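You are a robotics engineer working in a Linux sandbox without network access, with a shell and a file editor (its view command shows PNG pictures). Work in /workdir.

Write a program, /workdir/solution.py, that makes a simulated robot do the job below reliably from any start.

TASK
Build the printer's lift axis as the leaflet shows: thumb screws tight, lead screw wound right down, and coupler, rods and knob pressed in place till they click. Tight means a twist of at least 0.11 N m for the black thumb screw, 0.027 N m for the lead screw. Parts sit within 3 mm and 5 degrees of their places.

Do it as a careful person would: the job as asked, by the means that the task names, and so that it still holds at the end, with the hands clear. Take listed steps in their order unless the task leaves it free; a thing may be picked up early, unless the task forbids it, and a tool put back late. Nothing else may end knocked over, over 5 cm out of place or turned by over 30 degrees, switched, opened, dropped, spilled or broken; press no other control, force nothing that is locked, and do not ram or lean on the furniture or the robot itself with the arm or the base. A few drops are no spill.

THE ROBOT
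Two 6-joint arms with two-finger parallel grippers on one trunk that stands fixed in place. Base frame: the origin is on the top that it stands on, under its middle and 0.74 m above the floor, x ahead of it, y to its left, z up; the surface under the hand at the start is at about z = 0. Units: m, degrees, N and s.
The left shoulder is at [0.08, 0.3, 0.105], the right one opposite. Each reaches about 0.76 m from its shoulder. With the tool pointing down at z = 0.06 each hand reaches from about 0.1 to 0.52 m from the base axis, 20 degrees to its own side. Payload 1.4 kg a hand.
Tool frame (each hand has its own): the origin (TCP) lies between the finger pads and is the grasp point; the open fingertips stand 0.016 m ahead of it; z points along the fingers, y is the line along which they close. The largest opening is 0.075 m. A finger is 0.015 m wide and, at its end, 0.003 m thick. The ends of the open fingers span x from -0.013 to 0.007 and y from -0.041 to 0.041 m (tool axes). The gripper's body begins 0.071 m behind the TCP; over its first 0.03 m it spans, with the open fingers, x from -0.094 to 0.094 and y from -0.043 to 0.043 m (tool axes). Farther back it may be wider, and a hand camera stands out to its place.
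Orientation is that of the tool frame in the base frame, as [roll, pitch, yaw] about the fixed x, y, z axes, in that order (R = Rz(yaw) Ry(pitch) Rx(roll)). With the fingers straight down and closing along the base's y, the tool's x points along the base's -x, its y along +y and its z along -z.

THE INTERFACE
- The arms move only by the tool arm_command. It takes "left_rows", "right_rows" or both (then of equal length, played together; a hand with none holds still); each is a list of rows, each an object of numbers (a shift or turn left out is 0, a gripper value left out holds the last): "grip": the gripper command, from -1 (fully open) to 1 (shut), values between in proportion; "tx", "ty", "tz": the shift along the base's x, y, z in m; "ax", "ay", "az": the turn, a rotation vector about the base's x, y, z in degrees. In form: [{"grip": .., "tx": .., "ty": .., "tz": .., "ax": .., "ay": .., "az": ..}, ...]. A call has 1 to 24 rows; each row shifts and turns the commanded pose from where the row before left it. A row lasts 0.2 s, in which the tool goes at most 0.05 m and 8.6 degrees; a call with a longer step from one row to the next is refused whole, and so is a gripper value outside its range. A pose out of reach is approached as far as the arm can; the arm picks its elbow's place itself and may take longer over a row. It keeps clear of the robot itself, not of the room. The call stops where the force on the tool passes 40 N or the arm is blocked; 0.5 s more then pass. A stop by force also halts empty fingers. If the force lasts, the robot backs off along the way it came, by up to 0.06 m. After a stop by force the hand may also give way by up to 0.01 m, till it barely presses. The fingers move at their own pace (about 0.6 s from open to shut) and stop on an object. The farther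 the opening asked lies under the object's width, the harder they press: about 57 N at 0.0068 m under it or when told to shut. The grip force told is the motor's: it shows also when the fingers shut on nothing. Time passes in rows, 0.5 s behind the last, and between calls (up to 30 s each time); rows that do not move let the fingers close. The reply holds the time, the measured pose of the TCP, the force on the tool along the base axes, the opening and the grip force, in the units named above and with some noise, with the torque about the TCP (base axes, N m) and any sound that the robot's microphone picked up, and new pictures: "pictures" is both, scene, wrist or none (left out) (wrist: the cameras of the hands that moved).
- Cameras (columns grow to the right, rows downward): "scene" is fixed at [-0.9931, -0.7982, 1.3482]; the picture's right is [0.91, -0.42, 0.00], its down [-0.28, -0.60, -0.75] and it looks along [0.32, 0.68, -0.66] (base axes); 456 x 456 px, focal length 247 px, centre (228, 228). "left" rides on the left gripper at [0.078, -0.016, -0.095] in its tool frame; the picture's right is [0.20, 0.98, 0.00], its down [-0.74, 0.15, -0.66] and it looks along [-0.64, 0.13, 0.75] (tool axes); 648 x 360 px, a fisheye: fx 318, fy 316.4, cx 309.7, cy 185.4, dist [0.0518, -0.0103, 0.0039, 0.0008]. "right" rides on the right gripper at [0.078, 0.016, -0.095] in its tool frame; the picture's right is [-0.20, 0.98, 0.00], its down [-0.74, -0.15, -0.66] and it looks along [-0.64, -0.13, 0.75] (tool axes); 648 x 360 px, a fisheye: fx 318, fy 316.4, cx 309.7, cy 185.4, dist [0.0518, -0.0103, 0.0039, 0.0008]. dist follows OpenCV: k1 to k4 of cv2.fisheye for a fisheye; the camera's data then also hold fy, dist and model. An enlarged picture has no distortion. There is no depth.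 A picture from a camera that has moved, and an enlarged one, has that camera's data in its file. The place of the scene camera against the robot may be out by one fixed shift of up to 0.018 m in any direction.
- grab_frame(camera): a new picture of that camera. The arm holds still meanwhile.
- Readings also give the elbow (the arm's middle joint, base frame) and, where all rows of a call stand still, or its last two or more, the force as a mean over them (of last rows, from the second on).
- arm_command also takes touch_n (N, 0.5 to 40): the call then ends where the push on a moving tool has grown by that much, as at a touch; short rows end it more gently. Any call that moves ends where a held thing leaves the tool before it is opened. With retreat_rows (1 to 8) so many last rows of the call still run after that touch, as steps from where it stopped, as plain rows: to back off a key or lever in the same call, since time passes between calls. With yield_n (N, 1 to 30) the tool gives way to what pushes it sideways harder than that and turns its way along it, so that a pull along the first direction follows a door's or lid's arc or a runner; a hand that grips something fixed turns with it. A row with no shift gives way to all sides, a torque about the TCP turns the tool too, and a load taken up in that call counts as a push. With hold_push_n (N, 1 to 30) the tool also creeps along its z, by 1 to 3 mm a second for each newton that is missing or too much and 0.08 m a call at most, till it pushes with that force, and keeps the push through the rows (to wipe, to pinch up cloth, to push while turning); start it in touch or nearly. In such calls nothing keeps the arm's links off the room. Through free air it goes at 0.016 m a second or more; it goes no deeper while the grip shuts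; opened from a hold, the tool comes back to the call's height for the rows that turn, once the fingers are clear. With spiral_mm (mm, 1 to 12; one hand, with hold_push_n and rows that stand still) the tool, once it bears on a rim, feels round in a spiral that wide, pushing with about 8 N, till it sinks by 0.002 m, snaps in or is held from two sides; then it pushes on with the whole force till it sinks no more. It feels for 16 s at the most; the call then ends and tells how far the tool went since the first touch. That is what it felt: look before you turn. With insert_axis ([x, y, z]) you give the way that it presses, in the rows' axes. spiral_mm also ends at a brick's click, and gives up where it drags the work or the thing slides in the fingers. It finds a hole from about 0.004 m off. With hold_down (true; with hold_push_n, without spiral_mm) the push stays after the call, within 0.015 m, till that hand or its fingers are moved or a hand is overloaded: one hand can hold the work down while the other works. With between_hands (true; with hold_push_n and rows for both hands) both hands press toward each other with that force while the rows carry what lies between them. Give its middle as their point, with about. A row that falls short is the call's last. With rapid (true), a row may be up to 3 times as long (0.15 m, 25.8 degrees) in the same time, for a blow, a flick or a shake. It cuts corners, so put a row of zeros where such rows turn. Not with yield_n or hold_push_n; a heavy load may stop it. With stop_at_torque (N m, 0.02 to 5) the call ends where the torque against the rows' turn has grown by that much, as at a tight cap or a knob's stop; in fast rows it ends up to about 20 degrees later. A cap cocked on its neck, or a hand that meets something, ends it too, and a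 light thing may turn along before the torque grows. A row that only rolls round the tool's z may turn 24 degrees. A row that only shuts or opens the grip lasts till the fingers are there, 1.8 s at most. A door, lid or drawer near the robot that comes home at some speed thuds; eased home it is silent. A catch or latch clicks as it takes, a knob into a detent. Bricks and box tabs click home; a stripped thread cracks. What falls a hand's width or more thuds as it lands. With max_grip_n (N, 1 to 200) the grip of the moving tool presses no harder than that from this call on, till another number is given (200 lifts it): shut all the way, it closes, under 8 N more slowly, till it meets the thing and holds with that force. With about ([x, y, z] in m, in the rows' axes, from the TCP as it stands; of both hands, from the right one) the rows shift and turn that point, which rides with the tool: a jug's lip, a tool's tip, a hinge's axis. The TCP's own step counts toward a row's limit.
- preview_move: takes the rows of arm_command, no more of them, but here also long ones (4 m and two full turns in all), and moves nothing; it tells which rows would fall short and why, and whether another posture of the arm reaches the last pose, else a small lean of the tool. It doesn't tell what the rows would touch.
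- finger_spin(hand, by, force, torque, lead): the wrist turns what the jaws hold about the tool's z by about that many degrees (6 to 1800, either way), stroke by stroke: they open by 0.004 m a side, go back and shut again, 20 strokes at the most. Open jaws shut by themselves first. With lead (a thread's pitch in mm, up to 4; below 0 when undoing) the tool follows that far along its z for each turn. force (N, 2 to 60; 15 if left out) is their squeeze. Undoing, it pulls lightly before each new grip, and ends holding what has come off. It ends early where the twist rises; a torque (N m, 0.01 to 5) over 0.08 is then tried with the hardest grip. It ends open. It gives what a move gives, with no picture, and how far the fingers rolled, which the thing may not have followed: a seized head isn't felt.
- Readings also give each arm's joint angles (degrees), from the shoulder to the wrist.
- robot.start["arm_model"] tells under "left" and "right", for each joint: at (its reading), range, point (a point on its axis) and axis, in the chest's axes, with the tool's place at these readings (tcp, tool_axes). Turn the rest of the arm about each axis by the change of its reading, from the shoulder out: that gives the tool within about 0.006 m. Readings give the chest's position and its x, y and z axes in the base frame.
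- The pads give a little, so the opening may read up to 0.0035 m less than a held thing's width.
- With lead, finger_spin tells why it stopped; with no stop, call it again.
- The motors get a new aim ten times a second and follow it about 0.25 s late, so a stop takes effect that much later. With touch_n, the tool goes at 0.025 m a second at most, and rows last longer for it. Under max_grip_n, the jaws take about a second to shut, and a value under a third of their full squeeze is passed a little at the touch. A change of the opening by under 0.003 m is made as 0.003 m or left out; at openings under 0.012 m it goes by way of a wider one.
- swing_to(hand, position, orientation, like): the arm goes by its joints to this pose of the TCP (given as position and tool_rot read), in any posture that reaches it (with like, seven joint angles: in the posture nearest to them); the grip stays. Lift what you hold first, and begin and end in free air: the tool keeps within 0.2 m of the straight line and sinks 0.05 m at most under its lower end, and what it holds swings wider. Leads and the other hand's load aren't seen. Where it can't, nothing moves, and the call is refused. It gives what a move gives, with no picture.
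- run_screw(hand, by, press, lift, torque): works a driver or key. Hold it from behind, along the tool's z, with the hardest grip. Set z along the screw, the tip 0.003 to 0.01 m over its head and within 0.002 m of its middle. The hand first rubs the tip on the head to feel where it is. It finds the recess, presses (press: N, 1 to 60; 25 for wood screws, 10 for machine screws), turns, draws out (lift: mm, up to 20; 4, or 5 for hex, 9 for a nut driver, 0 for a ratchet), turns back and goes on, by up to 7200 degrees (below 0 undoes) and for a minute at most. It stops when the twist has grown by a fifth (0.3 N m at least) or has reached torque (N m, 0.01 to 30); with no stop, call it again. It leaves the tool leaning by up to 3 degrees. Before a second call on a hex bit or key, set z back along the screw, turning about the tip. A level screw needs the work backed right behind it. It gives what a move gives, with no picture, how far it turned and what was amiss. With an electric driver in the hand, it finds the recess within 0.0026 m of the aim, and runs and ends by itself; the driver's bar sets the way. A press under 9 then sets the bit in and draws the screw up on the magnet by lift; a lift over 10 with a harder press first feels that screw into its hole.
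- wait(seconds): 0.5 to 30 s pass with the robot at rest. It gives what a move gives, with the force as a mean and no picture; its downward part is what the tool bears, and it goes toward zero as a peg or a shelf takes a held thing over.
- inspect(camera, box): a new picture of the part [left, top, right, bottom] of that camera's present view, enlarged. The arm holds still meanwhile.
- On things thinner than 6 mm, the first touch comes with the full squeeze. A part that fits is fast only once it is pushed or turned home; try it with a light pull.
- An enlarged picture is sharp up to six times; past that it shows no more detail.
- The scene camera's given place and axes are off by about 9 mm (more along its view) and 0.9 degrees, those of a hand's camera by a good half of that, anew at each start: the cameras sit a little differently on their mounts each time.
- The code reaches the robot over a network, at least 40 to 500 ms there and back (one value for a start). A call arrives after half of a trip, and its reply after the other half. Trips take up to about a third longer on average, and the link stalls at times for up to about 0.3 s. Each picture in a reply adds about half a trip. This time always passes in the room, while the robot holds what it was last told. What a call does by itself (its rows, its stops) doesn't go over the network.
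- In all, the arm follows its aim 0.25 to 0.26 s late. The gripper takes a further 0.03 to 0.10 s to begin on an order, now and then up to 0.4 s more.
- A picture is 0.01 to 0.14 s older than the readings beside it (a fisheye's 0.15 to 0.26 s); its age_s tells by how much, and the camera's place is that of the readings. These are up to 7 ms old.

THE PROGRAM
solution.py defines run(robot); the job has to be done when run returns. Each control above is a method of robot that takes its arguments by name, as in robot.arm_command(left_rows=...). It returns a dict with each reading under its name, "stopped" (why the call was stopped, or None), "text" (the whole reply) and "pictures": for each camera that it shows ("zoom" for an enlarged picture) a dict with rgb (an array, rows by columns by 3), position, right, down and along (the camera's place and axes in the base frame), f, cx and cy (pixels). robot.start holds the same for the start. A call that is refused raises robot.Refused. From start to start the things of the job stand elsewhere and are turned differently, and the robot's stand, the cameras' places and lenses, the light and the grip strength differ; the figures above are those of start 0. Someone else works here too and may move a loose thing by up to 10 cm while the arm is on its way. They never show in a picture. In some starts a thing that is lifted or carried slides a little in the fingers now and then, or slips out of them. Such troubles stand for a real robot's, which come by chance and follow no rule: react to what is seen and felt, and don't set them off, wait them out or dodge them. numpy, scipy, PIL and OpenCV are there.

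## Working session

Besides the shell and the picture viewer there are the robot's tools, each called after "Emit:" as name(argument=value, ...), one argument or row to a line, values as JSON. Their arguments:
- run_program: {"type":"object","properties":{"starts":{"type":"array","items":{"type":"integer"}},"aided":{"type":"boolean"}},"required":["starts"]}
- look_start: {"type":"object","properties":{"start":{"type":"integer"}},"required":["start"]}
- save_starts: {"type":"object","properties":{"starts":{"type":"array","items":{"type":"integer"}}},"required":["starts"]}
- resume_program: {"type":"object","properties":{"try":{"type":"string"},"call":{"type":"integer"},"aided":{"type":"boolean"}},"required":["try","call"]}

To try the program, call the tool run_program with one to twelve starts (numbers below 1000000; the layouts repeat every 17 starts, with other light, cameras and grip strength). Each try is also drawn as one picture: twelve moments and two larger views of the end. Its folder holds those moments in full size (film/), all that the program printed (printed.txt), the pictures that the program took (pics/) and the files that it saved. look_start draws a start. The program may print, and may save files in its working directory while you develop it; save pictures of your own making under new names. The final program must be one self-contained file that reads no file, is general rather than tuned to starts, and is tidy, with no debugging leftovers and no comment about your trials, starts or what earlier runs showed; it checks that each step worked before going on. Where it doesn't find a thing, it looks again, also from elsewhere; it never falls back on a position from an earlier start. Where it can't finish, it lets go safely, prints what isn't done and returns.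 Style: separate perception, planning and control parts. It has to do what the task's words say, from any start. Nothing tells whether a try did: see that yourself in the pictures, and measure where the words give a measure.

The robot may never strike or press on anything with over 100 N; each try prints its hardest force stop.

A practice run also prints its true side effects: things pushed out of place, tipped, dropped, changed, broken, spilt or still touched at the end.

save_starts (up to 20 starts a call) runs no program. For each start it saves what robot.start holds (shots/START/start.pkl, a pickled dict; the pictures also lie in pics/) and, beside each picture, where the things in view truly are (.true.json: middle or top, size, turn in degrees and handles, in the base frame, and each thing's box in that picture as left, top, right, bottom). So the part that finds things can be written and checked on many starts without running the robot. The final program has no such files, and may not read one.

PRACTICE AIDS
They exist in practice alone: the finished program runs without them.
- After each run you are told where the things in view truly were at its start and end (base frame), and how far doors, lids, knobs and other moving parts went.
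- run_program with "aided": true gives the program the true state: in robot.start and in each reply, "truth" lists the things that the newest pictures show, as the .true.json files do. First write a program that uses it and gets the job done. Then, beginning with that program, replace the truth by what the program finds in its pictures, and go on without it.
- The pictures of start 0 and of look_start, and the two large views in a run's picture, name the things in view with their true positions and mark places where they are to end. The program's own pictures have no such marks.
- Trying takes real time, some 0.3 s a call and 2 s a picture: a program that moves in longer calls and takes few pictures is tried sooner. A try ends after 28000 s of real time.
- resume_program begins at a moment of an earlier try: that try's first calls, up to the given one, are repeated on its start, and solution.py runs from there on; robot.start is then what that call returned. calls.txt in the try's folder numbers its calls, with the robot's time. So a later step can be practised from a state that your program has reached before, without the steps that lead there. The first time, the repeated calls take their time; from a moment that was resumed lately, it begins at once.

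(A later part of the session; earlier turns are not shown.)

```bash
cd /workdir/dev/src && sed -n 17,92p j_find.py; cat h_control.py
```

```text
    def __init__(self, hands):
        self.hands, self.link, self.belief, self.eyes, self.planner = hands, hands.link, hands.belief, hands.eyes, hands.planner
        self.sightings, self.shots, self.glances, self.table = {hand: [] for hand in HANDS}, [], [], None
        self.disturbed, self.rolling, self.table_ends = set(), {}, (-np.inf, np.inf)

    def survey(self):
        """Learns the arms' errors and roughly what stands where, and finds the stand and its parts."""
        for hand in HANDS:
            self.hands.rise(hand)
        self.shots = self.look_round()
        if 'foot' not in self.belief.local:
            self.shots += self.look_round(-12)
        if 'foot' not in self.belief.local:
            raise Setback('the foot is not to be seen')
        for hand in HANDS:
            self.calibrate(hand, 4)
        self.table = TableMap(self.belief, self.shots, known=['foot'])
        for name in ('stand', *LOOSE):
            for pose in self.candidates(self.table, name)[:1]:
                self.belief.put(name, 'base', pose, spread(5, 5))
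        self.map_clutter()
        for hand in HANDS:
            self.calibrate(hand, 8)
        self.table = TableMap(self.belief, self.shots, known=['foot'])
        self.table_ends = self.table.ends()
        self.pin_down(['stand'])
        self.empty_stand()
        self.seek(RACKED)

    def take_stock(self):
        """Finds the loose parts exactly, and maps what else stands on the table."""
        self.pin_down(LOOSE)
        self.seek(SEATS)
        if not set(SEATS) <= set(self.belief.local):
            self.shots = self.look_round()
            self.table = TableMap(self.belief, self.shots, known=['foot'])
            self.seek(SEATS)
        self.map_clutter()
        TRACE('survey', shots=self.shots)
        self.shots, self.table = [], None

    def pin_down(self, names):
        """Looks closely at those of some parts that are roughly known, from left to right."""
        for name in sorted(set(names) & set(self.belief.parts()), key=lambda name: -self.belief.pose(name)[1, 3]):
            self.find_among(name, self.candidates(self.table, name, self.belief.pose(name)[:3, 3]))

    def seek(self, names):
        """Looks for those of some parts that are not yet known."""
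        for name in names:
            if name not in self.belief.local:
                self.find_among(name, self.candidates(self.table, name))

    def map_clutter(self):
        """Takes all but the known parts as clutter, and the room above the stand too till its long parts are known."""
        self.planner.clutter = [Clutter(TableMap(self.belief, self.shots, known=self.belief.parts()))]
        self.thin_clutter(self.glances)
        if 'stand' in self.belief.local and not any(is_long(name) for name in self.belief.parts()):
            self.planner.clutter.append(Block(self.belief.pose('stand'), (0.11, 0.022, 0.18)))

    def thin_clutter(self, shots):
        """Drops what has left its place since it was mapped."""
        if shots:
            self.planner.clutter[0].thin(TableMap(self.belief, shots, known=self.belief.parts()))

    def look_over(self, spot):
        """Wide pictures of the table round a spot, from three places."""
        tried, shots = [], []
        for hand in filter(None, (self.view_of(spot, tried, (0.28, 0.33, 0.4), (50, 62, 74)) for _ in range(3))):
            self.hands.open_if_free(hand)
            shots.append(self.eyes.shot(hand))
        return shots

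    def look_round(self, turned=0):
        """Wide pictures of the whole table from high above it."""
        shots = []


# ======================================================================================
# Control
# ======================================================================================

class Setback(Exception):
    """Something did not go as planned; the step may be tried again."""


class Link:
    """Talks to the robot and keeps its newest readings."""

    def __init__(self, robot, belief):
        self.robot, self.belief = robot, belief
        self.readings, self.clicks = {}, 0
        self.take(robot.start)

    def take(self, reply):
        self.readings.update(reply)
        sounds = [line for line in reply['text'].splitlines() if line.startswith('heard')]
        self.clicks += any('snap' in sound or 'click' in sound for sound in sounds)
        for hand in HANDS:
            if hand + '_position' in reply:
                q = solve_joints(hand, self.read_pose(hand))
                coarse = joints_of(hand, reply[hand + '_joint angles'])
                self.belief.note_joints(hand, q if np.abs(q - coarse).max() < 0.5 else coarse)
        return reply

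    def call(self, control, **arguments):
        try:
            reply = getattr(self.robot, control)(**arguments)
        except self.robot.Refused as refusal:
            self.heed(str(refusal))
            raise Setback(f'{control} was refused: {refusal}') from refusal
        self.heed(reply['text'])
        TRACE('call', control=control, arguments=arguments, reply=reply)
        return self.take(reply)

    def heed(self, text):
        """Keeps farther from the robot itself once its guard has stepped in."""
        for part, gap in self.belief.shyness.items():
            self.belief.shyness[part] = min(0.012, gap + 0.003 * (part in text))

    def picture(self, hand, box=None):
        if box is None:
            return self.call('grab_frame', camera=hand)['pictures'][hand]
        return self.call('inspect', camera=hand, box=box)['pictures']['zoom']

    def read_pose(self, hand):
        axes = Rotation.from_euler('xyz', self.readings[hand + '_tool_rot'], degrees=True).as_matrix()
        return frame(axes, self.readings[hand + '_position'])

    def opening(self, hand):
        return self.readings[hand + '_gripper_width']

    def force(self, hand):
        return np.array(self.readings[hand + '_wrist_force'])

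    def clock(self):
        return self.readings['clock']


def row_between(A, B):
    shift_, turn_ = B[:3, 3] - A[:3, 3], np.degrees(to_twist(frame(B[:3, :3] @ A[:3, :3].T))[3:])
    return dict(zip(('tx', 'ty', 'tz', 'ax', 'ay', 'az'), map(float, np.r_[shift_, turn_])))


def grip_for(opening):
    return float(np.clip(1 - opening / 0.0378, -1, 1)) if opening < FULL_OPENING - 0.001 else -1.0


class Arm:
    """Moves one hand to true poses.

    The joints are springs with friction, so each is aimed ahead by its slack and by what the load
    and the wanted push bend it."""

    USUAL_SLACK = np.array([0.2, 0.3, 0.45, 0.38, 0.36, 0.4])
    USUAL_TRAIL = np.array([0.0, 0.17, -0.3, 0.12, -0.1, 0.0])

    def __init__(self, link, belief, hand):
        self.link, self.belief, self.hand = link, belief, hand
        self.aim = belief.reading[hand].copy()
        self.trail, self.slack = self.USUAL_TRAIL.copy(), self.USUAL_SLACK.copy()
        self.weight, self.push, self.astray = 0.0, 0.0, False

    def joints(self):
        return self.belief.true_joints(self.hand)

    def pose(self):
        return self.belief.pose(self.hand)

    def opening(self):
        return self.link.opening(self.hand)

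    def carry(self, weight):
        self.weight = self.belief.load[self.hand] = weight

    def send(self, aims, grip=None, rest=0, **options):
        """Plays one row for each aim of the joints; gives the last reply."""
        poses = tool_at(self.hand, np.vstack([self.aim, aims]))
        rows = [row_between(A, B) for A, B in zip(poses, poses[1:])] + [{} for _ in range(rest)]
        if grip is not None:
            rows[0]['grip'] = grip
        for first in range(0, len(rows), 24):
            reply = self.link.call('arm_command', **{self.hand + '_rows': rows[first:first + 24]}, **options)
            if 'out of reach' in reply['text']:
                self.find_aim()
                return {**reply, 'stopped': 'a pose was out of reach'}
            if reply['stopped']:
                self.lose_aim()
                return reply
        self.aim = aims[-1].copy()
        return reply

    def lose_aim(self):
        self.aim, self.push = self.belief.reading[self.hand].copy(), 0.0
        self.belief.load[self.hand] = self.weight

    def find_aim(self):
        """Sets the motors' aim to where the arm stands; if the robot refuses that here, it is done after the next move."""
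        self.lose_aim()
        place, orientation, joints = (self.link.readings[self.hand + key] for key in ('_position', '_tool_rot', '_joint angles'))
        try:
            self.link.call('swing_to', hand=self.hand, position=place, orientation=orientation, like=joints)
            self.astray = False
        except Setback:
            self.astray = True

    def follow(self, path, pace=1.0, grip=None, rest=1, push=None, **options):
        """Goes through true postures from where the arm stands.

        A push (N, downward) is given where the hand touches something."""
        path = np.vstack([self.joints(), path])
        start = self.belief.reading[self.hand]
        fine = np.linspace(0, len(path) - 1, max(40, 4 * len(path)))
        path = np.c_[tuple(np.interp(fine, np.arange(len(path)), joint) for joint in path.T)]
        ahead = path[np.minimum(np.arange(len(path)) + 10, len(path) - 1)]
        behind = path[np.maximum(np.arange(len(path)) - (30 if len(fine) == 40 else 10), 0)]
        way = np.where(np.abs(ahead - behind) > 0.025, np.sign(ahead - behind), 0.0)
        pushes = np.interp(np.arange(len(path)), [0, 39], [self.push, push or 0.0])
        self.push = push or 0.0
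        self.belief.load[self.hand] = self.weight - self.push
        readings = self.belief.readings_for(self.hand, path, np.where(way == 0, self.belief.play[self.hand], way))
        bend = yielding(self.hand, path, self.weight - pushes)
        aims = np.clip(readings + self.trail + way * self.slack - bend, LOWEST - [0, 0, 20, 0, 0, 0], HIGHEST)
        reply = self.send(self.paced(aims, pace), grip, rest, **options)
        if push is None:
            if reply['stopped']:
                raise Setback(f'the {self.hand} arm stopped: {reply["stopped"]}')
            if self.astray:
                self.find_aim()
            else:
                self.learn_friction(way[-1], self.belief.reading[self.hand] - start, readings[-1] - start)
        return reply

    def paced(self, aims, pace):
        """Picks the aims that make rows of even length, with a gentle start and end."""
        aims = np.vstack([np.linspace(self.aim, aims[0], 12), aims[1:]])
        poses = tool_at(self.hand, aims)
        steps = np.linalg.norm(np.diff(poses[:, :3, 3], axis=0), axis=1) / 0.042
        turns = np.linalg.norm(np.diff(poses[:, :3, :3], axis=0), axis=(1, 2)) / np.sqrt(2) / np.radians(7.4)
        rows = np.r_[0, np.cumsum(np.maximum(steps, turns) / pace + 1e-9)]
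        count = int(np.ceil(rows[-1]))
        lengths = np.r_[0.6, np.ones(count - 1), 0.4] if rows[-1] > 0.6 else np.ones(1)
        marks = np.cumsum(lengths) / lengths.sum() * rows[-1]
        return np.c_[tuple(np.interp(marks, rows, joint) for joint in aims.T)]

    def learn_friction(self, way, went, asked):
        short = np.clip(asked - went, -0.7, 0.7)
        stuck = np.abs(went) < 0.05
        short = np.where(stuck, way * np.minimum(np.abs(asked), 0.15), short)
        self.trail = np.clip(self.trail + 0.3 * short, self.USUAL_TRAIL - 1.2, self.USUAL_TRAIL + 1.2)
        self.slack = np.clip(self.slack + 0.05 * way * short, 0.3 * self.USUAL_SLACK, 2 * self.USUAL_SLACK)

    def line(self, goal, point=(0, 0, 0)):
        """Postures that carry a point of the tool straight to where it lies at the goal pose."""
        at = shift(*point)
        A, B = self.pose() @ at, goal @ at
        twist = to_twist(inverse(A) @ B)
        count = 1 + int(max(norm(twist[:3]) / 0.006, np.degrees(norm(twist[3:])) / 3))
        return self.postures([between(A, B, share) @ inverse(at) for share in np.arange(1, count + 1) / count])

    def postures(self, poses):
        path = self.belief.solve(self.hand, np.array(poses))
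        beyond = np.maximum(LOWEST - path, path - HIGHEST) + self.belief.errors[self.hand][0] * np.sign(-path)
        if not (beyond < 3).all() or np.abs(np.diff(np.vstack([self.joints(), path]), axis=0)).max() > 40:
            raise Setback('a pose is out of reach')
        return path

    def glide(self, goal, point=(0, 0, 0), pace=0.5, **options):
        return self.follow(self.line(goal, point), pace, **options)

    def miss(self, goal, point):
        return apply(self.pose(), point) - apply(goal, point)

    def askew(self, goal):
        return np.degrees(norm(to_twist(inverse(goal) @ self.pose())[3:]))

    def settle(self, goal, point=(0, 0, 0), within=0.0005, tries=10):
        """Corrects the pose till a point of the tool is over its place; gives the sideways miss, inf if the tool is held back."""
        for attempt in range(tries):
            miss = self.miss(goal, point)
            TRACE('settle', miss=(miss * 1e3).round(1), dq=(self.joints() - self.belief.solve(self.hand, goal)).round(2))
            if attempt > 1 and miss[2] > 0.005:
                return np.inf
            if norm(miss * [1, 1, 0.4]) < within * (1 + 0.1 * attempt) and self.askew(goal) < 0.86:
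                break
            self.glide(goal, point, rest=0)
        TRACE('settled', q=self.belief.reading[self.hand], F=self.link.force(self.hand))
        return norm(self.miss(goal, point)[:2]) if self.askew(goal) < 2.9 else np.inf

    def grip(self, opening, force=None):
        limit = {} if force is None else {'max_grip_n': force}
        return self.link.call('arm_command', **{self.hand + '_rows': [{'grip': grip_for(opening)}]}, **limit)
```

```bash
cd /workdir/dev/src && cat i_skills.py
```

```text
# Joint angles of the left arm, high above everything, from which its camera sees its side of the table.
SURVEY_POSTURES = np.array([[-24, -14, 93, 79, 15, -52], [-52, -26, 101, 77, 27, -58], [-28, 4, 68, 67, 28, -107],
                            [10, -30, 96, 77, 11, -71], [45, -35, 113, 75, 43, -101], [65, -5, 99, 71, 37, -105],
                            [52, -1, 77, 83, -11, 103], [10, -36, 96, 82, -32, 105]], float)
UNSEEN = [Block(shift(0.3, 0, 0.09), (1, 1, 0.09)), Block(shift(0.68, 0, 0.14), (0.3, 1, 0.135))]


def pecks_for(name):
    """Small changes of a part's pose by which it is tried at a narrow place, in their order."""
    near, far = ([shift(radius * np.cos(a), radius * np.sin(a)) for a in np.radians([0, 180, 90, 270]) + radius / MM]
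                 for radius in (1.3 * MM, 2.4 * MM))
    turns = [turn(Z, angle) for angle in (1.6, -1.6, 3, -3) if symmetry_of(name)]
    return [np.eye(4)] * 2 + turns[:2] + near + turns[2:] + far


class Hands:
    """What the two arms can do with the parts."""

    def __init__(self, link, belief, eyes, planner):
        self.link, self.belief, self.eyes, self.planner = link, belief, eyes, planner
        self.arms, self.hold = {hand: Arm(link, belief, hand) for hand in HANDS}, {}

    # ---- Getting about

    def travel(self, hand, q, berth=0.018):
        arm = self.arms[hand]
        space = self.planner.space(hand)
        for share in (1.0, 0.55, 0.25) if space.clearance(q)[0] > -0.005 else ():
            route = space.route(arm.joints(), q, share * berth)
            if route is not None:
                self.belief.trodden[hand] = [*self.belief.trodden[hand][-20:], arm.joints(), *route]
                pace = min(0.6 if self.belief.held_by(hand) else 1.0, 2 * share)
                for posture in route:
                    arm.follow([posture], pace, rest=int(np.array_equal(posture, q)))
                return
        self.belief.unlucky[hand].append(q)
        raise NoWay(f'the {hand} arm finds no free way')

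    def rise(self, hand):
        """Lifts a hand from where it stands at the start, clear of what may be between its fingers."""
        arm = self.arms[hand]
        start = arm.pose()
        outward = start[:2, 3] - shoulder(hand)[:2]
        plane, far = on_table(*shoulder(hand)[:2], heading(outward)), norm(outward)
        facing = turn(Z, yaw_of(start @ DOWN) - heading(outward)) @ DOWN
        for reach, height, tilt, pace in ((far, 0.14, 3, 0.5), (far - 0.01, 0.23, 23, 1), (min(far, 0.2), 0.23, 23, 1)):
            if start[2, 3] < 0.2:
                arm.glide(plane @ shift(reach, 0, height) @ turn(Y, -tilt) @ facing, pace=pace, rest=0)

    def assume(self, hand, posture):
        """Goes high above the table to a posture that is given for the left arm."""
        offsets = self.belief.errors[hand][0]
        q = np.clip(mirrored(hand, posture), LOWEST + offsets + 3, HIGHEST + offsets - 3)
        if np.abs(q - self.arms[hand].joints()).max() > 6:
            self.travel(hand, q, 0.025)

    def park(self, hand):
        self.assume(hand, PARKED)

    def approach(self, hand, poses, opening=None):
        """Goes to the first of these tool poses, with the other arm out of the way of all and empty fingers at an opening."""
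        q = self.belief.solve(hand, np.array(poses))
        if np.isnan(q).any():
            raise Setback('a pose is out of reach')
        if opening:
            self.open_if_free(hand, opening)
        mine, other = self.planner.body(hand, q), self.planner.body(OTHER[hand])
        if (cdist(mine[0], other[0]) - mine[1][:, None] - other[1]).min() < 0.04:
            self.park(OTHER[hand])
        try:
            self.travel(hand, q[0])
        except NoWay:
            self.park(OTHER[hand])
            self.travel(hand, q[0])
        if opening:
            self.open_to(hand, opening)

    def take_post(self, hand, postures, costs):
        """Goes to the best of some postures that can be reached; tells whether there was one."""
        for best in np.argsort(costs)[:4]:
            if self.planner.space(hand).route(self.arms[hand].joints(), postures[best]) is not None:
                self.travel(hand, postures[best])
                return True
        return False

    def watch(self, hand, target, others_postures, along=None):
        """Points a hand's camera at a spot, clear of where the other arm will work; tells whether it could."""
        self.open_if_free(hand)
        for way in (along, None) if along is not None else (None,):
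            posts = self.planner.lookouts(hand, target, (0.22, 0.28, 0.35, 0.43), (20, 32, 45, 58), others_postures, along=way)
            if self.take_post(hand, *posts):
                self.open_if_free(hand)
                return True
        return False

    # ---- Taking and leaving

    def open_to(self, hand, opening):
        if abs(self.arms[hand].opening() - opening) > 0.0025:
            self.arms[hand].grip(opening, 200)

    def open_if_free(self, hand, opening=FULL_OPENING):
        """Sets empty fingers to an opening if there is room; wide open they are out of their camera's view."""
        room = self.planner.space(hand, opening=opening).clearance(self.arms[hand].joints())[0]
        if not self.belief.held_by(hand) and room > 0.008:
            self.open_to(hand, opening)

    def take(self, name, move):
        arm, lift = self.arms[move.hand], self.planner.lift_for(name)
        self.grasp(name, move)
        arm.carry(WEIGHTS.get(kind_of(name), 0.2))
        arm.glide(moved(arm.pose(), lift * Z), pace=0.4)

    def grasp(self, name, move):
        hand, arm, hold, spin = move.hand, self.arms[move.hand], move.hold, move.spin
        for _ in range(4):
            self.belief.reframe(name, spin)
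            planned, doubts = self.belief.pose(name) @ move.grasp, resting_doubts(name, self.belief.pose(name))
            self.approach(hand, [hold.backed(planned), planned], hold.width + hold.spare)
            seen = self.eyes.track([hand], name, doubts)
            if seen is False:
                raise Missing(name)
            goal = self.belief.pose(name) @ move.grasp
            if norm(goal[:3, 3] - planned[:3, 3]) < 0.008 and angle_between(goal[:3, 1], planned[:3, 1]) < 10:
                break
            spin = self.planner.boldly(self.planner.respin, name, move)
            if spin is None:
                raise Setback(f'the {name} has moved')
        else:
            raise Setback(f'the {name} does not lie still')
        arm.glide(hold.backed(goal, 0.35), PINCH)
        if self.eyes.track([hand], name, doubts[:2] if is_lying(self.belief.pose(name)) or not seen else doubts[:1]) is False:
            arm.glide(hold.backed(goal), PINCH)
            raise Missing(name)
        self.close_on(hand, name, hold, move.grasp)

    def close_on(self, hand, name, hold, grasp):
        arm, goal = self.arms[hand], self.belief.pose(name) @ grasp
        arm.glide(goal, PINCH, pace=0.15)
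        arm.settle(goal, PINCH, 0.0007)
        arm.grip(0.0, 200)
        TRACE('gripped', name=name, w=arm.opening(), miss=(arm.miss(goal, PINCH) * 1e3).round(1))
        self.hold[hand] = hold
        if not self.holds(hand):
            self.open_to(hand, hold.width + hold.spare)
            arm.glide(hold.backed(goal), PINCH)
            raise Missing(name)
        self.belief.hang(name, hand)
        self.belief.reframe(name, grasp @ inverse(squared(grasp)))
        grasp = squared(grasp)
        self.belief.loosen(name, carried(grasp, spread([0.5, 2, 0.3], [2, 1, 2], PINCH)))
        between_pads = carried(grasp, spread([99, 0.25, 99], [0.3, 99, 0.3], PINCH))
        self.belief.constrain(hand, name, inverse(grasp), np.linalg.inv(between_pads))

    def holds(self, hand):
        width = self.hold[hand].width
        return -min(0.0045, 0.6 * width) < self.arms[hand].opening() - width < 0.0012

    def is_empty(self, hand):
        return self.arms[hand].opening() < 0.5 * self.hold[hand].width

    def let_go(self, hand, name, parent):
        arm = self.arms[hand]
        arm.grip(self.hold[hand].width + SPARE_TO_LEAVE, 200)
        self.belief.hang(name, parent)
        arm.carry(0.0)
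        arm.glide(self.hold[hand].backed(arm.pose()))

    def review(self, hand, name):
        """Measures how a held part hangs in the fingers, with the other hand's camera too if that can be done."""
        pose, tool = self.belief.pose(name), self.arms[hand].pose()
        cameras = [OTHER[hand]] * self.watch(OTHER[hand], apply(pose, 0.02 * Z), (), tool[:3, 1]) + [hand]
        self.eyes.track_held(cameras, name, sliding_doubts(inverse(self.belief.local[name])), True)

    def dropped(self, hand):
        """The part that has slipped out of a hand, if any."""
        name = self.belief.held_by(hand)
        if name:
            self.link.call('wait', seconds=1.0)
            if self.is_empty(hand):
                self.belief.hang(name, 'base')
                self.arms[hand].carry(0.0)
                return name
        return None


class NoWay(Setback):
    """An arm is hemmed in."""


class BadGrasp(Setback):
    """A part has to be set down and taken anew."""


class Missing(Setback):
    """A part is not where it was thought to be."""

    def __init__(self, name):
        super().__init__(f'the {name} is not where it was')
        self.name = name


def resting_doubts(name, pose):
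    """By how much a part at rest may have shifted and turned about the vertical: a little, more, and more yet if it can roll."""
    if symmetry_of(name) or is_lying(pose):
        turns = np.array([0.02, 0.02, 1.0])
    else:
        turns = np.array([0.5, 0.5, 0.02]) if kind_of(name) in ('rod', 'lead screw', 'screw') else np.full(3, 0.02)
    level = inverse(pose) @ frame(origin=apply(pose, heart_of(name)))
    doubts = [carried(level, spread([size, size, 0.05], turns * size)) for size in (1.0, 6.0)]
    if can_roll(name, pose):
        doubts.append(carried(level @ turn(Z, heading(pose[:3, 2])), spread([6, 18, 0.05], turns * 14)))
    return doubts


def sliding_doubts(grasp):
    """By how much a part in this grasp may have slid and swung between the pads: a little, and much."""
    return [carried(grasp, spread([size, 0.15 * size, size], [0.2 * size, turned, 0.2 * size], PINCH))
            + spread([0.01, 0.01, down], 0.01) for size, turned, down in ((0.7, 1.4, 0.01), (3, 6, 5))]


class Fitting:
    """Brings one held part onto its seat, watched by both cameras."""

    def __init__(self, hands, hand, name, seat, in_place=False):
        self.hands, self.belief, self.eyes, self.link = hands, hands.belief, hands.eyes, hands.link
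        self.hand, self.arm, self.name, self.seat = hand, hands.arms[hand], name, seat
        self.grasp, self.offset, self.cameras = inverse(self.belief.local[name]), np.eye(4), [hand]
        self.clicks = self.link.clicks
        if in_place:
            yaw = yaw_of(inverse(seat.pose) @ self.belief.relative(seat.parent, name)[0])
            askew = wrap(yaw, 360 / symmetry_of(name)) if symmetry_of(name) else 0.0
            self.goal, self.lowest = seat.pose @ turn(Z, yaw - askew), 0.0
            return
        way = hands.planner.boldly(hands.planner.delivery, hand, name, seat, hands.hold[hand])
        if way is None:
            raise BadGrasp(f'the {name} cannot reach its place in this grasp')
        self.goal, self.lowest = seat.pose @ way[1], way[2]

    def place(self, height=0.0):
        """The pose that the part is to have at some height over its seat, shifted as its guides are there."""
        pose, strays = moved(self.belief.pose(self.seat.parent) @ self.goal, height * Z), []
        for guide in self.seat.guides:
            level = np.clip(self.goal[2, 3] + height - SEATS[guide].pose[2, 3], 0, top_of(guide)[2])
            strays.append(apply(self.belief.pose(guide) - self.belief.pose('foot') @ SEATS[guide].pose, level * Z))
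        return moved(pose, np.mean(strays, 0) * [1, 1, 0]) if strays else pose

    def tool(self, height):
        return self.place(height) @ self.offset @ inverse(self.belief.local[self.name])

    def tip(self):
        return self.belief.local[self.name][:3, 3]

    def height(self):
        return self.belief.pose(self.name)[2, 3] - self.place()[2, 3]

    def go(self, height, pace=0.4, **options):
        reply = self.arm.glide(self.tool(height), self.tip(), pace, **options)
        if not self.hands.holds(self.hand):
            raise Setback(f'the {self.name} is not in the fingers as it was')
        return reply

    def arrive(self):
        stations = [self.tool(height) for height in (self.seat.top + HOVER, self.lowest)]
        stations.append(self.hands.hold[self.hand].backed(stations[-1]))
        target = self.place()[:3, 3] + (self.seat.top + 0.006) * Z
        along = stations[0][:3, 1] if is_long(self.name) else None
        postures = self.belief.solve(self.hand, np.array(stations))
        if (self.seat.parent != 'base' or is_long(self.name)) and self.hands.watch(OTHER[self.hand], target, postures, along):
            self.cameras.append(OTHER[self.hand])
        if self.belief.setbacks() < 5 and self.eyes.slippage(self.name) > 0.008:
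            raise Setback(f'the {self.name} has slid down in the fingers')
        self.hands.approach(self.hand, stations)

    def look(self, wary=False):
        """Measures the seat and the part; one that has slid far in the fingers is planned for anew."""
        parent, setbacks = self.seat.parent, self.belief.setbacks()
        if parent != 'base' and self.eyes.track(self.cameras[::-1], parent, resting_doubts(parent, np.eye(4))) is False:
            raise Missing(parent)
        for guide in self.seat.guides:
            seen = self.eyes.track(self.cameras, guide, [spread([0.2, 0.2, 0.05], [0.1, 0.1, 0.3 * bool(symmetry_of(guide))])])
            if seen is False and guide == 'strap' and setbacks < 5:
                raise Missing(guide)
        cameras = self.cameras[::-1] if is_long(self.name) else self.cameras
        sure = self.eyes.track_held(cameras, self.name, sliding_doubts(self.grasp), wary or setbacks > 0)
        slide = self.grasp @ self.belief.local[self.name]
        if parent != 'base' and setbacks < 5 and not (sure and norm(slide[:3, 3]) < 0.006 and lean_of(slide) < 4):
            raise Setback(f'the {self.name} has slid in the fingers')

    def enter(self, entry):
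        """Feels the part past a narrow place; a round one, which can't jam, is also given a light push."""
        depth = min(0.006, entry - self.lowest + 0.003)
        for attempt, offset in enumerate(pecks_for(self.name)):
            if attempt:
                self.go(entry + 0.005)
            if attempt < 2 and entry == self.seat.top or attempt == 1:
                self.look(attempt > 0)
            self.offset = offset
            self.go(entry + 0.004, 0.25)
            if self.arm.settle(self.tool(entry + 0.002), self.tip()) > 0.005:
                break
            for push in (0.0, 4.0) if attempt and not symmetry_of(self.name) else (0.0,):
                self.go(entry - depth, 0.12, push=push)
                TRACE('enter', name=self.name, attempt=attempt, push=push, past=(entry - self.height()) * 1e3, F=self.link.force(self.hand))
                if self.height() < entry - min(0.003, entry - self.lowest - 0.001):
                    return
        raise Setback(f'the {self.name} does not go in')

    def slide_down(self, floor):
        """Goes down in short stages till the part is at this height or sticks, so that it is never pushed hard."""
        for height in (*np.arange(self.height() - 0.012, floor + 0.005, -0.012), floor + 0.002):
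            self.go(height, 0.3, push=0.0, rest=0)
            TRACE('stage', lag=(self.height() - height) * 1e3, lat=(self.arm.miss(self.tool(height), self.tip())[:2] * 1e3).round(1), F=self.link.force(self.hand))
            if self.height() > height + 0.007:
                return
        self.go(floor - 0.002 * (self.lowest <= self.seat.rest), 0.15, push=0.0)

    def lower(self):
        """Brings the part down to where it is let go; where that fails, it is drawn out again."""
        try:
            if not len(self.seat.entries):
                self.look()
                self.go(self.lowest + 0.006)
                self.arm.settle(self.tool(self.lowest + 0.004), self.tip())
            for entry in self.seat.entries[self.seat.entries > self.lowest]:
                self.enter(entry)
            floor = max(self.lowest, self.seat.rest)
            self.slide_down(floor)
            TRACE('lowered', name=self.name, height=self.height() * 1e3, floor=floor * 1e3, F=self.link.force(self.hand), lat=(self.arm.miss(self.tool(floor), self.tip())[:2] * 1e3).round(1))
            aside = norm(self.arm.miss(self.tool(floor), self.tip())[:2]) * (self.seat.parent != 'base')
            highest = max(floor, self.seat.rest + self.seat.fall) + 0.006
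            if self.height() > (min(highest, self.seat.top - 0.002) if self.seat.top > self.lowest else highest) or aside > 0.005:
                raise Setback(f'the {self.name} sticks above its place')
        except Setback:
            if not self.hands.is_empty(self.hand):
                self.arm.glide(moved(self.arm.pose(), max(0.001, self.seat.top + HOVER - self.height()) * Z), pace=0.3)
            raise

    def stir(self):
        """Moves the part about on its seat by a little, and leaves it in the middle."""
        self.look()
        height = self.height()
        for self.offset in pecks_for(self.name)[1:8] + [np.eye(4)]:
            self.go(height, 0.2, push=0.0, rest=2)

    def clicked(self):
        return self.link.clicks > self.clicks

    def press(self):
        """Pushes harder step by step till the part clicks."""
        for push in np.arange(4, min(34, strongest_push(self.hand, self.arm.joints())), 3):
            if self.clicked() or self.go(self.height(), 0.25, push=push, rest=2)['stopped']:
                break
            TRACE('press', push=push, height=self.height() * 1e3, F=self.link.force(self.hand), lat=(self.arm.miss(self.tool(0), self.tip())[:2] * 1e3).round(1))
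        self.go(self.height(), 0.4, push=0.0)

    def release(self):
        """Lets the part go, and notes where it should now lie."""
        try:
            self.hands.let_go(self.hand, self.name, self.seat.parent)
        finally:
            pose = moved(self.goal, self.seat.rest * (not self.clicked()) * Z)
            if self.seat.parent == 'base':
                doubt = 4 * resting_doubts(self.name, pose)[0]
            else:
                doubt = spread([0.7, 0.7, 2], [1, 1, 0.01 + bool(symmetry_of(self.name))])
            self.belief.put(self.name, self.seat.parent, pose, doubt)


class Winding:
    """Turns a screw home stroke by stroke."""

    def __init__(self, hands, name):
        self.hands, self.belief, self.eyes, self.link = hands, hands.belief, hands.eyes, hands.link
        self.name, self.thread = name, SEATS[name].thread
        plan = hands.planner.strokes(name, SEATS[name])
        if plan is None:
            raise Setback(f'no hand can turn the {name}')
        self.hand, self.grasp, self.angles, self.door = plan
        self.arm, self.cameras, self.strokes = hands.arms[self.hand], [self.hand], 0
        self.opening = self.thread.hold.width + self.thread.hold.spare
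        hands.hold[self.hand] = self.thread.hold

    def __enter__(self):
        stations = [self.thread.hold.backed(self.tool(self.door))] + [self.tool(angle) for angle in self.angles[::3]]
        target = apply(self.tool(self.door), PINCH)
        if self.hands.watch(OTHER[self.hand], target, self.belief.solve(self.hand, np.array(stations))):
            self.cameras.append(OTHER[self.hand])
        self.hands.approach(self.hand, stations, self.opening)
        self.look()
        self.arm.glide(self.tool(self.door), PINCH)
        return self

    def __exit__(self, *_):
        self.hands.open_to(self.hand, self.opening)
        self.swing(self.door)
        self.arm.glide(self.thread.hold.backed(self.arm.pose()))

    def height(self):
        return self.hands.planner.misfit(self.name)[0][2]

    def tool(self, angle, sunk=0.0):
        above = max(0.0, self.height() - self.thread.follow) + sunk
        pinch = apply(self.grasp, PINCH)[2] * Z
        return frame(origin=apply(self.belief.pose(self.name), pinch - above * Z) - pinch) @ turn(Z, angle) @ self.grasp

    def angle(self):
        middle = self.angles.mean()
        return middle + wrap(yaw_of(self.arm.pose() @ inverse(self.grasp)) - middle)

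    def look(self):
        if self.eyes.track(self.cameras, 'foot', resting_doubts('foot', np.eye(4))) is False:
            raise Missing('foot')
        doubts = [spread([0.05, 0.05, size], 0.01) for size in ((0.01,) if is_long(self.name) else (0.6, 4.0))]
        if self.eyes.track(self.cameras, self.name, doubts) is False:
            raise Missing(self.name)

    def arc(self, end):
        start = self.angle()
        return np.linspace(start, end, 2 + int(abs(end - start) / 10))[1:]

    def swing(self, end):
        self.arm.follow(self.arm.postures([self.tool(angle) for angle in self.arc(end)]))

    def stroke(self, **options):
        """Takes a new grip and turns; gives the angle, and whether the twist stopped it."""
        self.swing(self.angles[0])
        self.strokes += 1
        if self.strokes % 3 == 0:
            self.look()
        self.arm.settle(self.tool(self.angles[0]), PINCH, 0.0008, 3)
        self.arm.grip(0.0, self.thread.squeeze)
        if not self.hands.holds(self.hand):
            raise Missing(self.name)
        start, angles = self.angle(), self.arc(self.angles[-1])
        sinks = np.minimum(self.thread.pitch * (start - angles) / 360, max(0.0, self.height() + 0.001))
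        reply = self.arm.follow(self.arm.postures([self.tool(*aim) for aim in zip(angles, sinks)]), 0.9, push=0.5, **options)
        turned = start - self.angle()
        self.belief.reframe(self.name, shift(z=-min(sinks[-1], self.thread.pitch * turned / 360)))
        TRACE('stroke', name=self.name, height=self.height() * 1e3, turned=turned, twist=self.link.readings[self.hand + '_moment'][2], F=self.link.force(self.hand), miss=(self.arm.miss(self.tool(self.angle()), PINCH) * 1e3).round(1))
        self.arm.glide(self.tool(self.angle() + 2), PINCH, push=0.0, rest=0)
        self.arm.grip(self.opening, 200)
        return turned, 'torque' in (reply['stopped'] or '')

    def degrees_left(self):
        return 360 * max(0.0, self.height()) / self.thread.pitch

    def till_stopped(self, times):
        """Winds till the twist has ended so many strokes in a row early, the last one at once if it is to be tight."""
        allowance, stops, arc = 1.5 * self.degrees_left() + 2000, 0, np.ptp(self.angles)
        while allowance > 0:
            turned, stopped = self.stroke(stop_at_torque=self.thread.twist)
            stops, allowance = stops + 1 if stopped and turned < 0.85 * arc else 0, allowance - max(turned, 60)
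            if stops >= times + 3 or stops >= times and self.height() < 0.002 and (times == 1 or turned < 15):
                return
        raise Setback(f'the {self.name} does not come tight')

    def till_slipping(self):
        """Winds all the way down and on, with the fingers slipping on the screw, which they do at more than its twist."""
        left = self.degrees_left() + 420
        while left > 0:
            left -= max(self.stroke()[0], 20)


def seat_at(x, y, z, yaw=0.0):
    return shift(x * MM, y * MM, z * MM) @ turn(Z, yaw)


THUMB_THREAD = Thread(0.8, Hold(17, (28, 29.5), spare=9), squeeze=45, twist=0.15, follow=6)
LEAD_THREAD = Thread(8, Hold(8, (128, 120, 112, 104), spare=14, way_out=SIDEWAYS), squeeze=30)
SEATS = {
    'motor': Seat(seat_at(0, 0, 8), [20]),
    'strap': Seat(seat_at(0, 0, 46, 90), [22, 2], ['motor']),
    'screw 1': Seat(seat_at(0, POST_Y, 36.7), [17.5], ['strap'], rest=5.3, fall=5, thread=THUMB_THREAD),
    'screw 2': Seat(seat_at(0, -POST_Y, 36.7), [17.5], ['strap'], rest=5.3, fall=5, thread=THUMB_THREAD),
    'coupler': Seat(seat_at(0, 0, 57.5), [10.5], ['motor'], rest=2, push=16),
    'rod 1': Seat(seat_at(ROD_X, 0, 8), [20], rest=2, push=20),
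    'rod 2': Seat(seat_at(-ROD_X, 0, 8), [20], rest=2, push=20),
    'sleeve 1': Seat(seat_at(ROD_X, 0, 28), [150], ['rod 1'], fall=46),
    'sleeve 2': Seat(seat_at(-ROD_X, 0, 28), [150], ['rod 2'], fall=46),
    'carriage': Seat(seat_at(0, 0, 88), [90], ['rod 1', 'rod 2'], fall=46),
    'bushing 1': Seat(seat_at(ROD_X, 0, 89), [89], ['rod 1'], rest=15, fall=10),
    'bushing 2': Seat(seat_at(-ROD_X, 0, 89), [89], ['rod 2'], rest=15, fall=10),
    'lead screw': Seat(seat_at(0, 0, 70.5), [37.5], ['carriage'], rest=32, thread=LEAD_THREAD),
    'top block': Seat(seat_at(0, 0, 166), [39.5, 12], ['rod 1', 'rod 2', 'lead screw'], fall=5),
    'knob': Seat(seat_at(0, 0, 193.5), [12], ['lead screw'], rest=2, push=16),
}
```

```bash
cd /workdir/dev && cat harness.py | head -150; cat hl.py; cp harness.py ../solution.py
```

```text
import sys; sys.path.insert(0,'/workdir/dev')
from exp import *
@guarded
def run(robot):
    x=setup(robot);x.run();TRACE.say('END',note(x))
import sys,re,glob,ast
for r in sys.argv[1:]:
  for f in sorted(glob.glob('/workdir/runs/%s*/log.txt'%r)):
    if '_start' in r and not f.split('/')[-2]==r: continue
    print('==',f.split('/')[-2]);n=0;step=''
    for l in open(f):
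        t=l.split(']')[0].split(' ')[0]+']'
        if ' STEP ' in l: step=l.split('STEP')[1].split('cpu')[0].strip()
        m=re.search(r'held name=(.*) merits=\[(.*?)\] changes=(.*)',l)
        if m:
            me=[float(v) for v in m.group(2).split()];ch=ast.literal_eval(m.group(3));i=max(range(len(me)),key=lambda i:me[i])
            if i: print(t,' held',m.group(1),me[0],'->',me[i],ch[i])
        elif 'FAKE' in l: print(t,l.split('FAKE')[1].strip())
        elif 'MISHAP' in l: print(t,'!!',step,':',l.split('MISHAP')[1].split("['")[0].replace('Setback ','').strip()[:110], (l.split("['")[1][-32:].replace("'",'').strip() if "['" in l else ''))
        elif 'enter name' in l and 'attempt=5 push=0' in l: print(t,l.split('enter')[1].strip()[:50])
        elif 'heard' in l and 'snap' not in l: print(t,l.strip()[-60:])
        elif 'review' in l and 'name=' in l: print(t,l.split(']',1)[1].strip()[:150])
        elif 'END' in l or 'CRASH' in l: print(l.strip()[:120])
```

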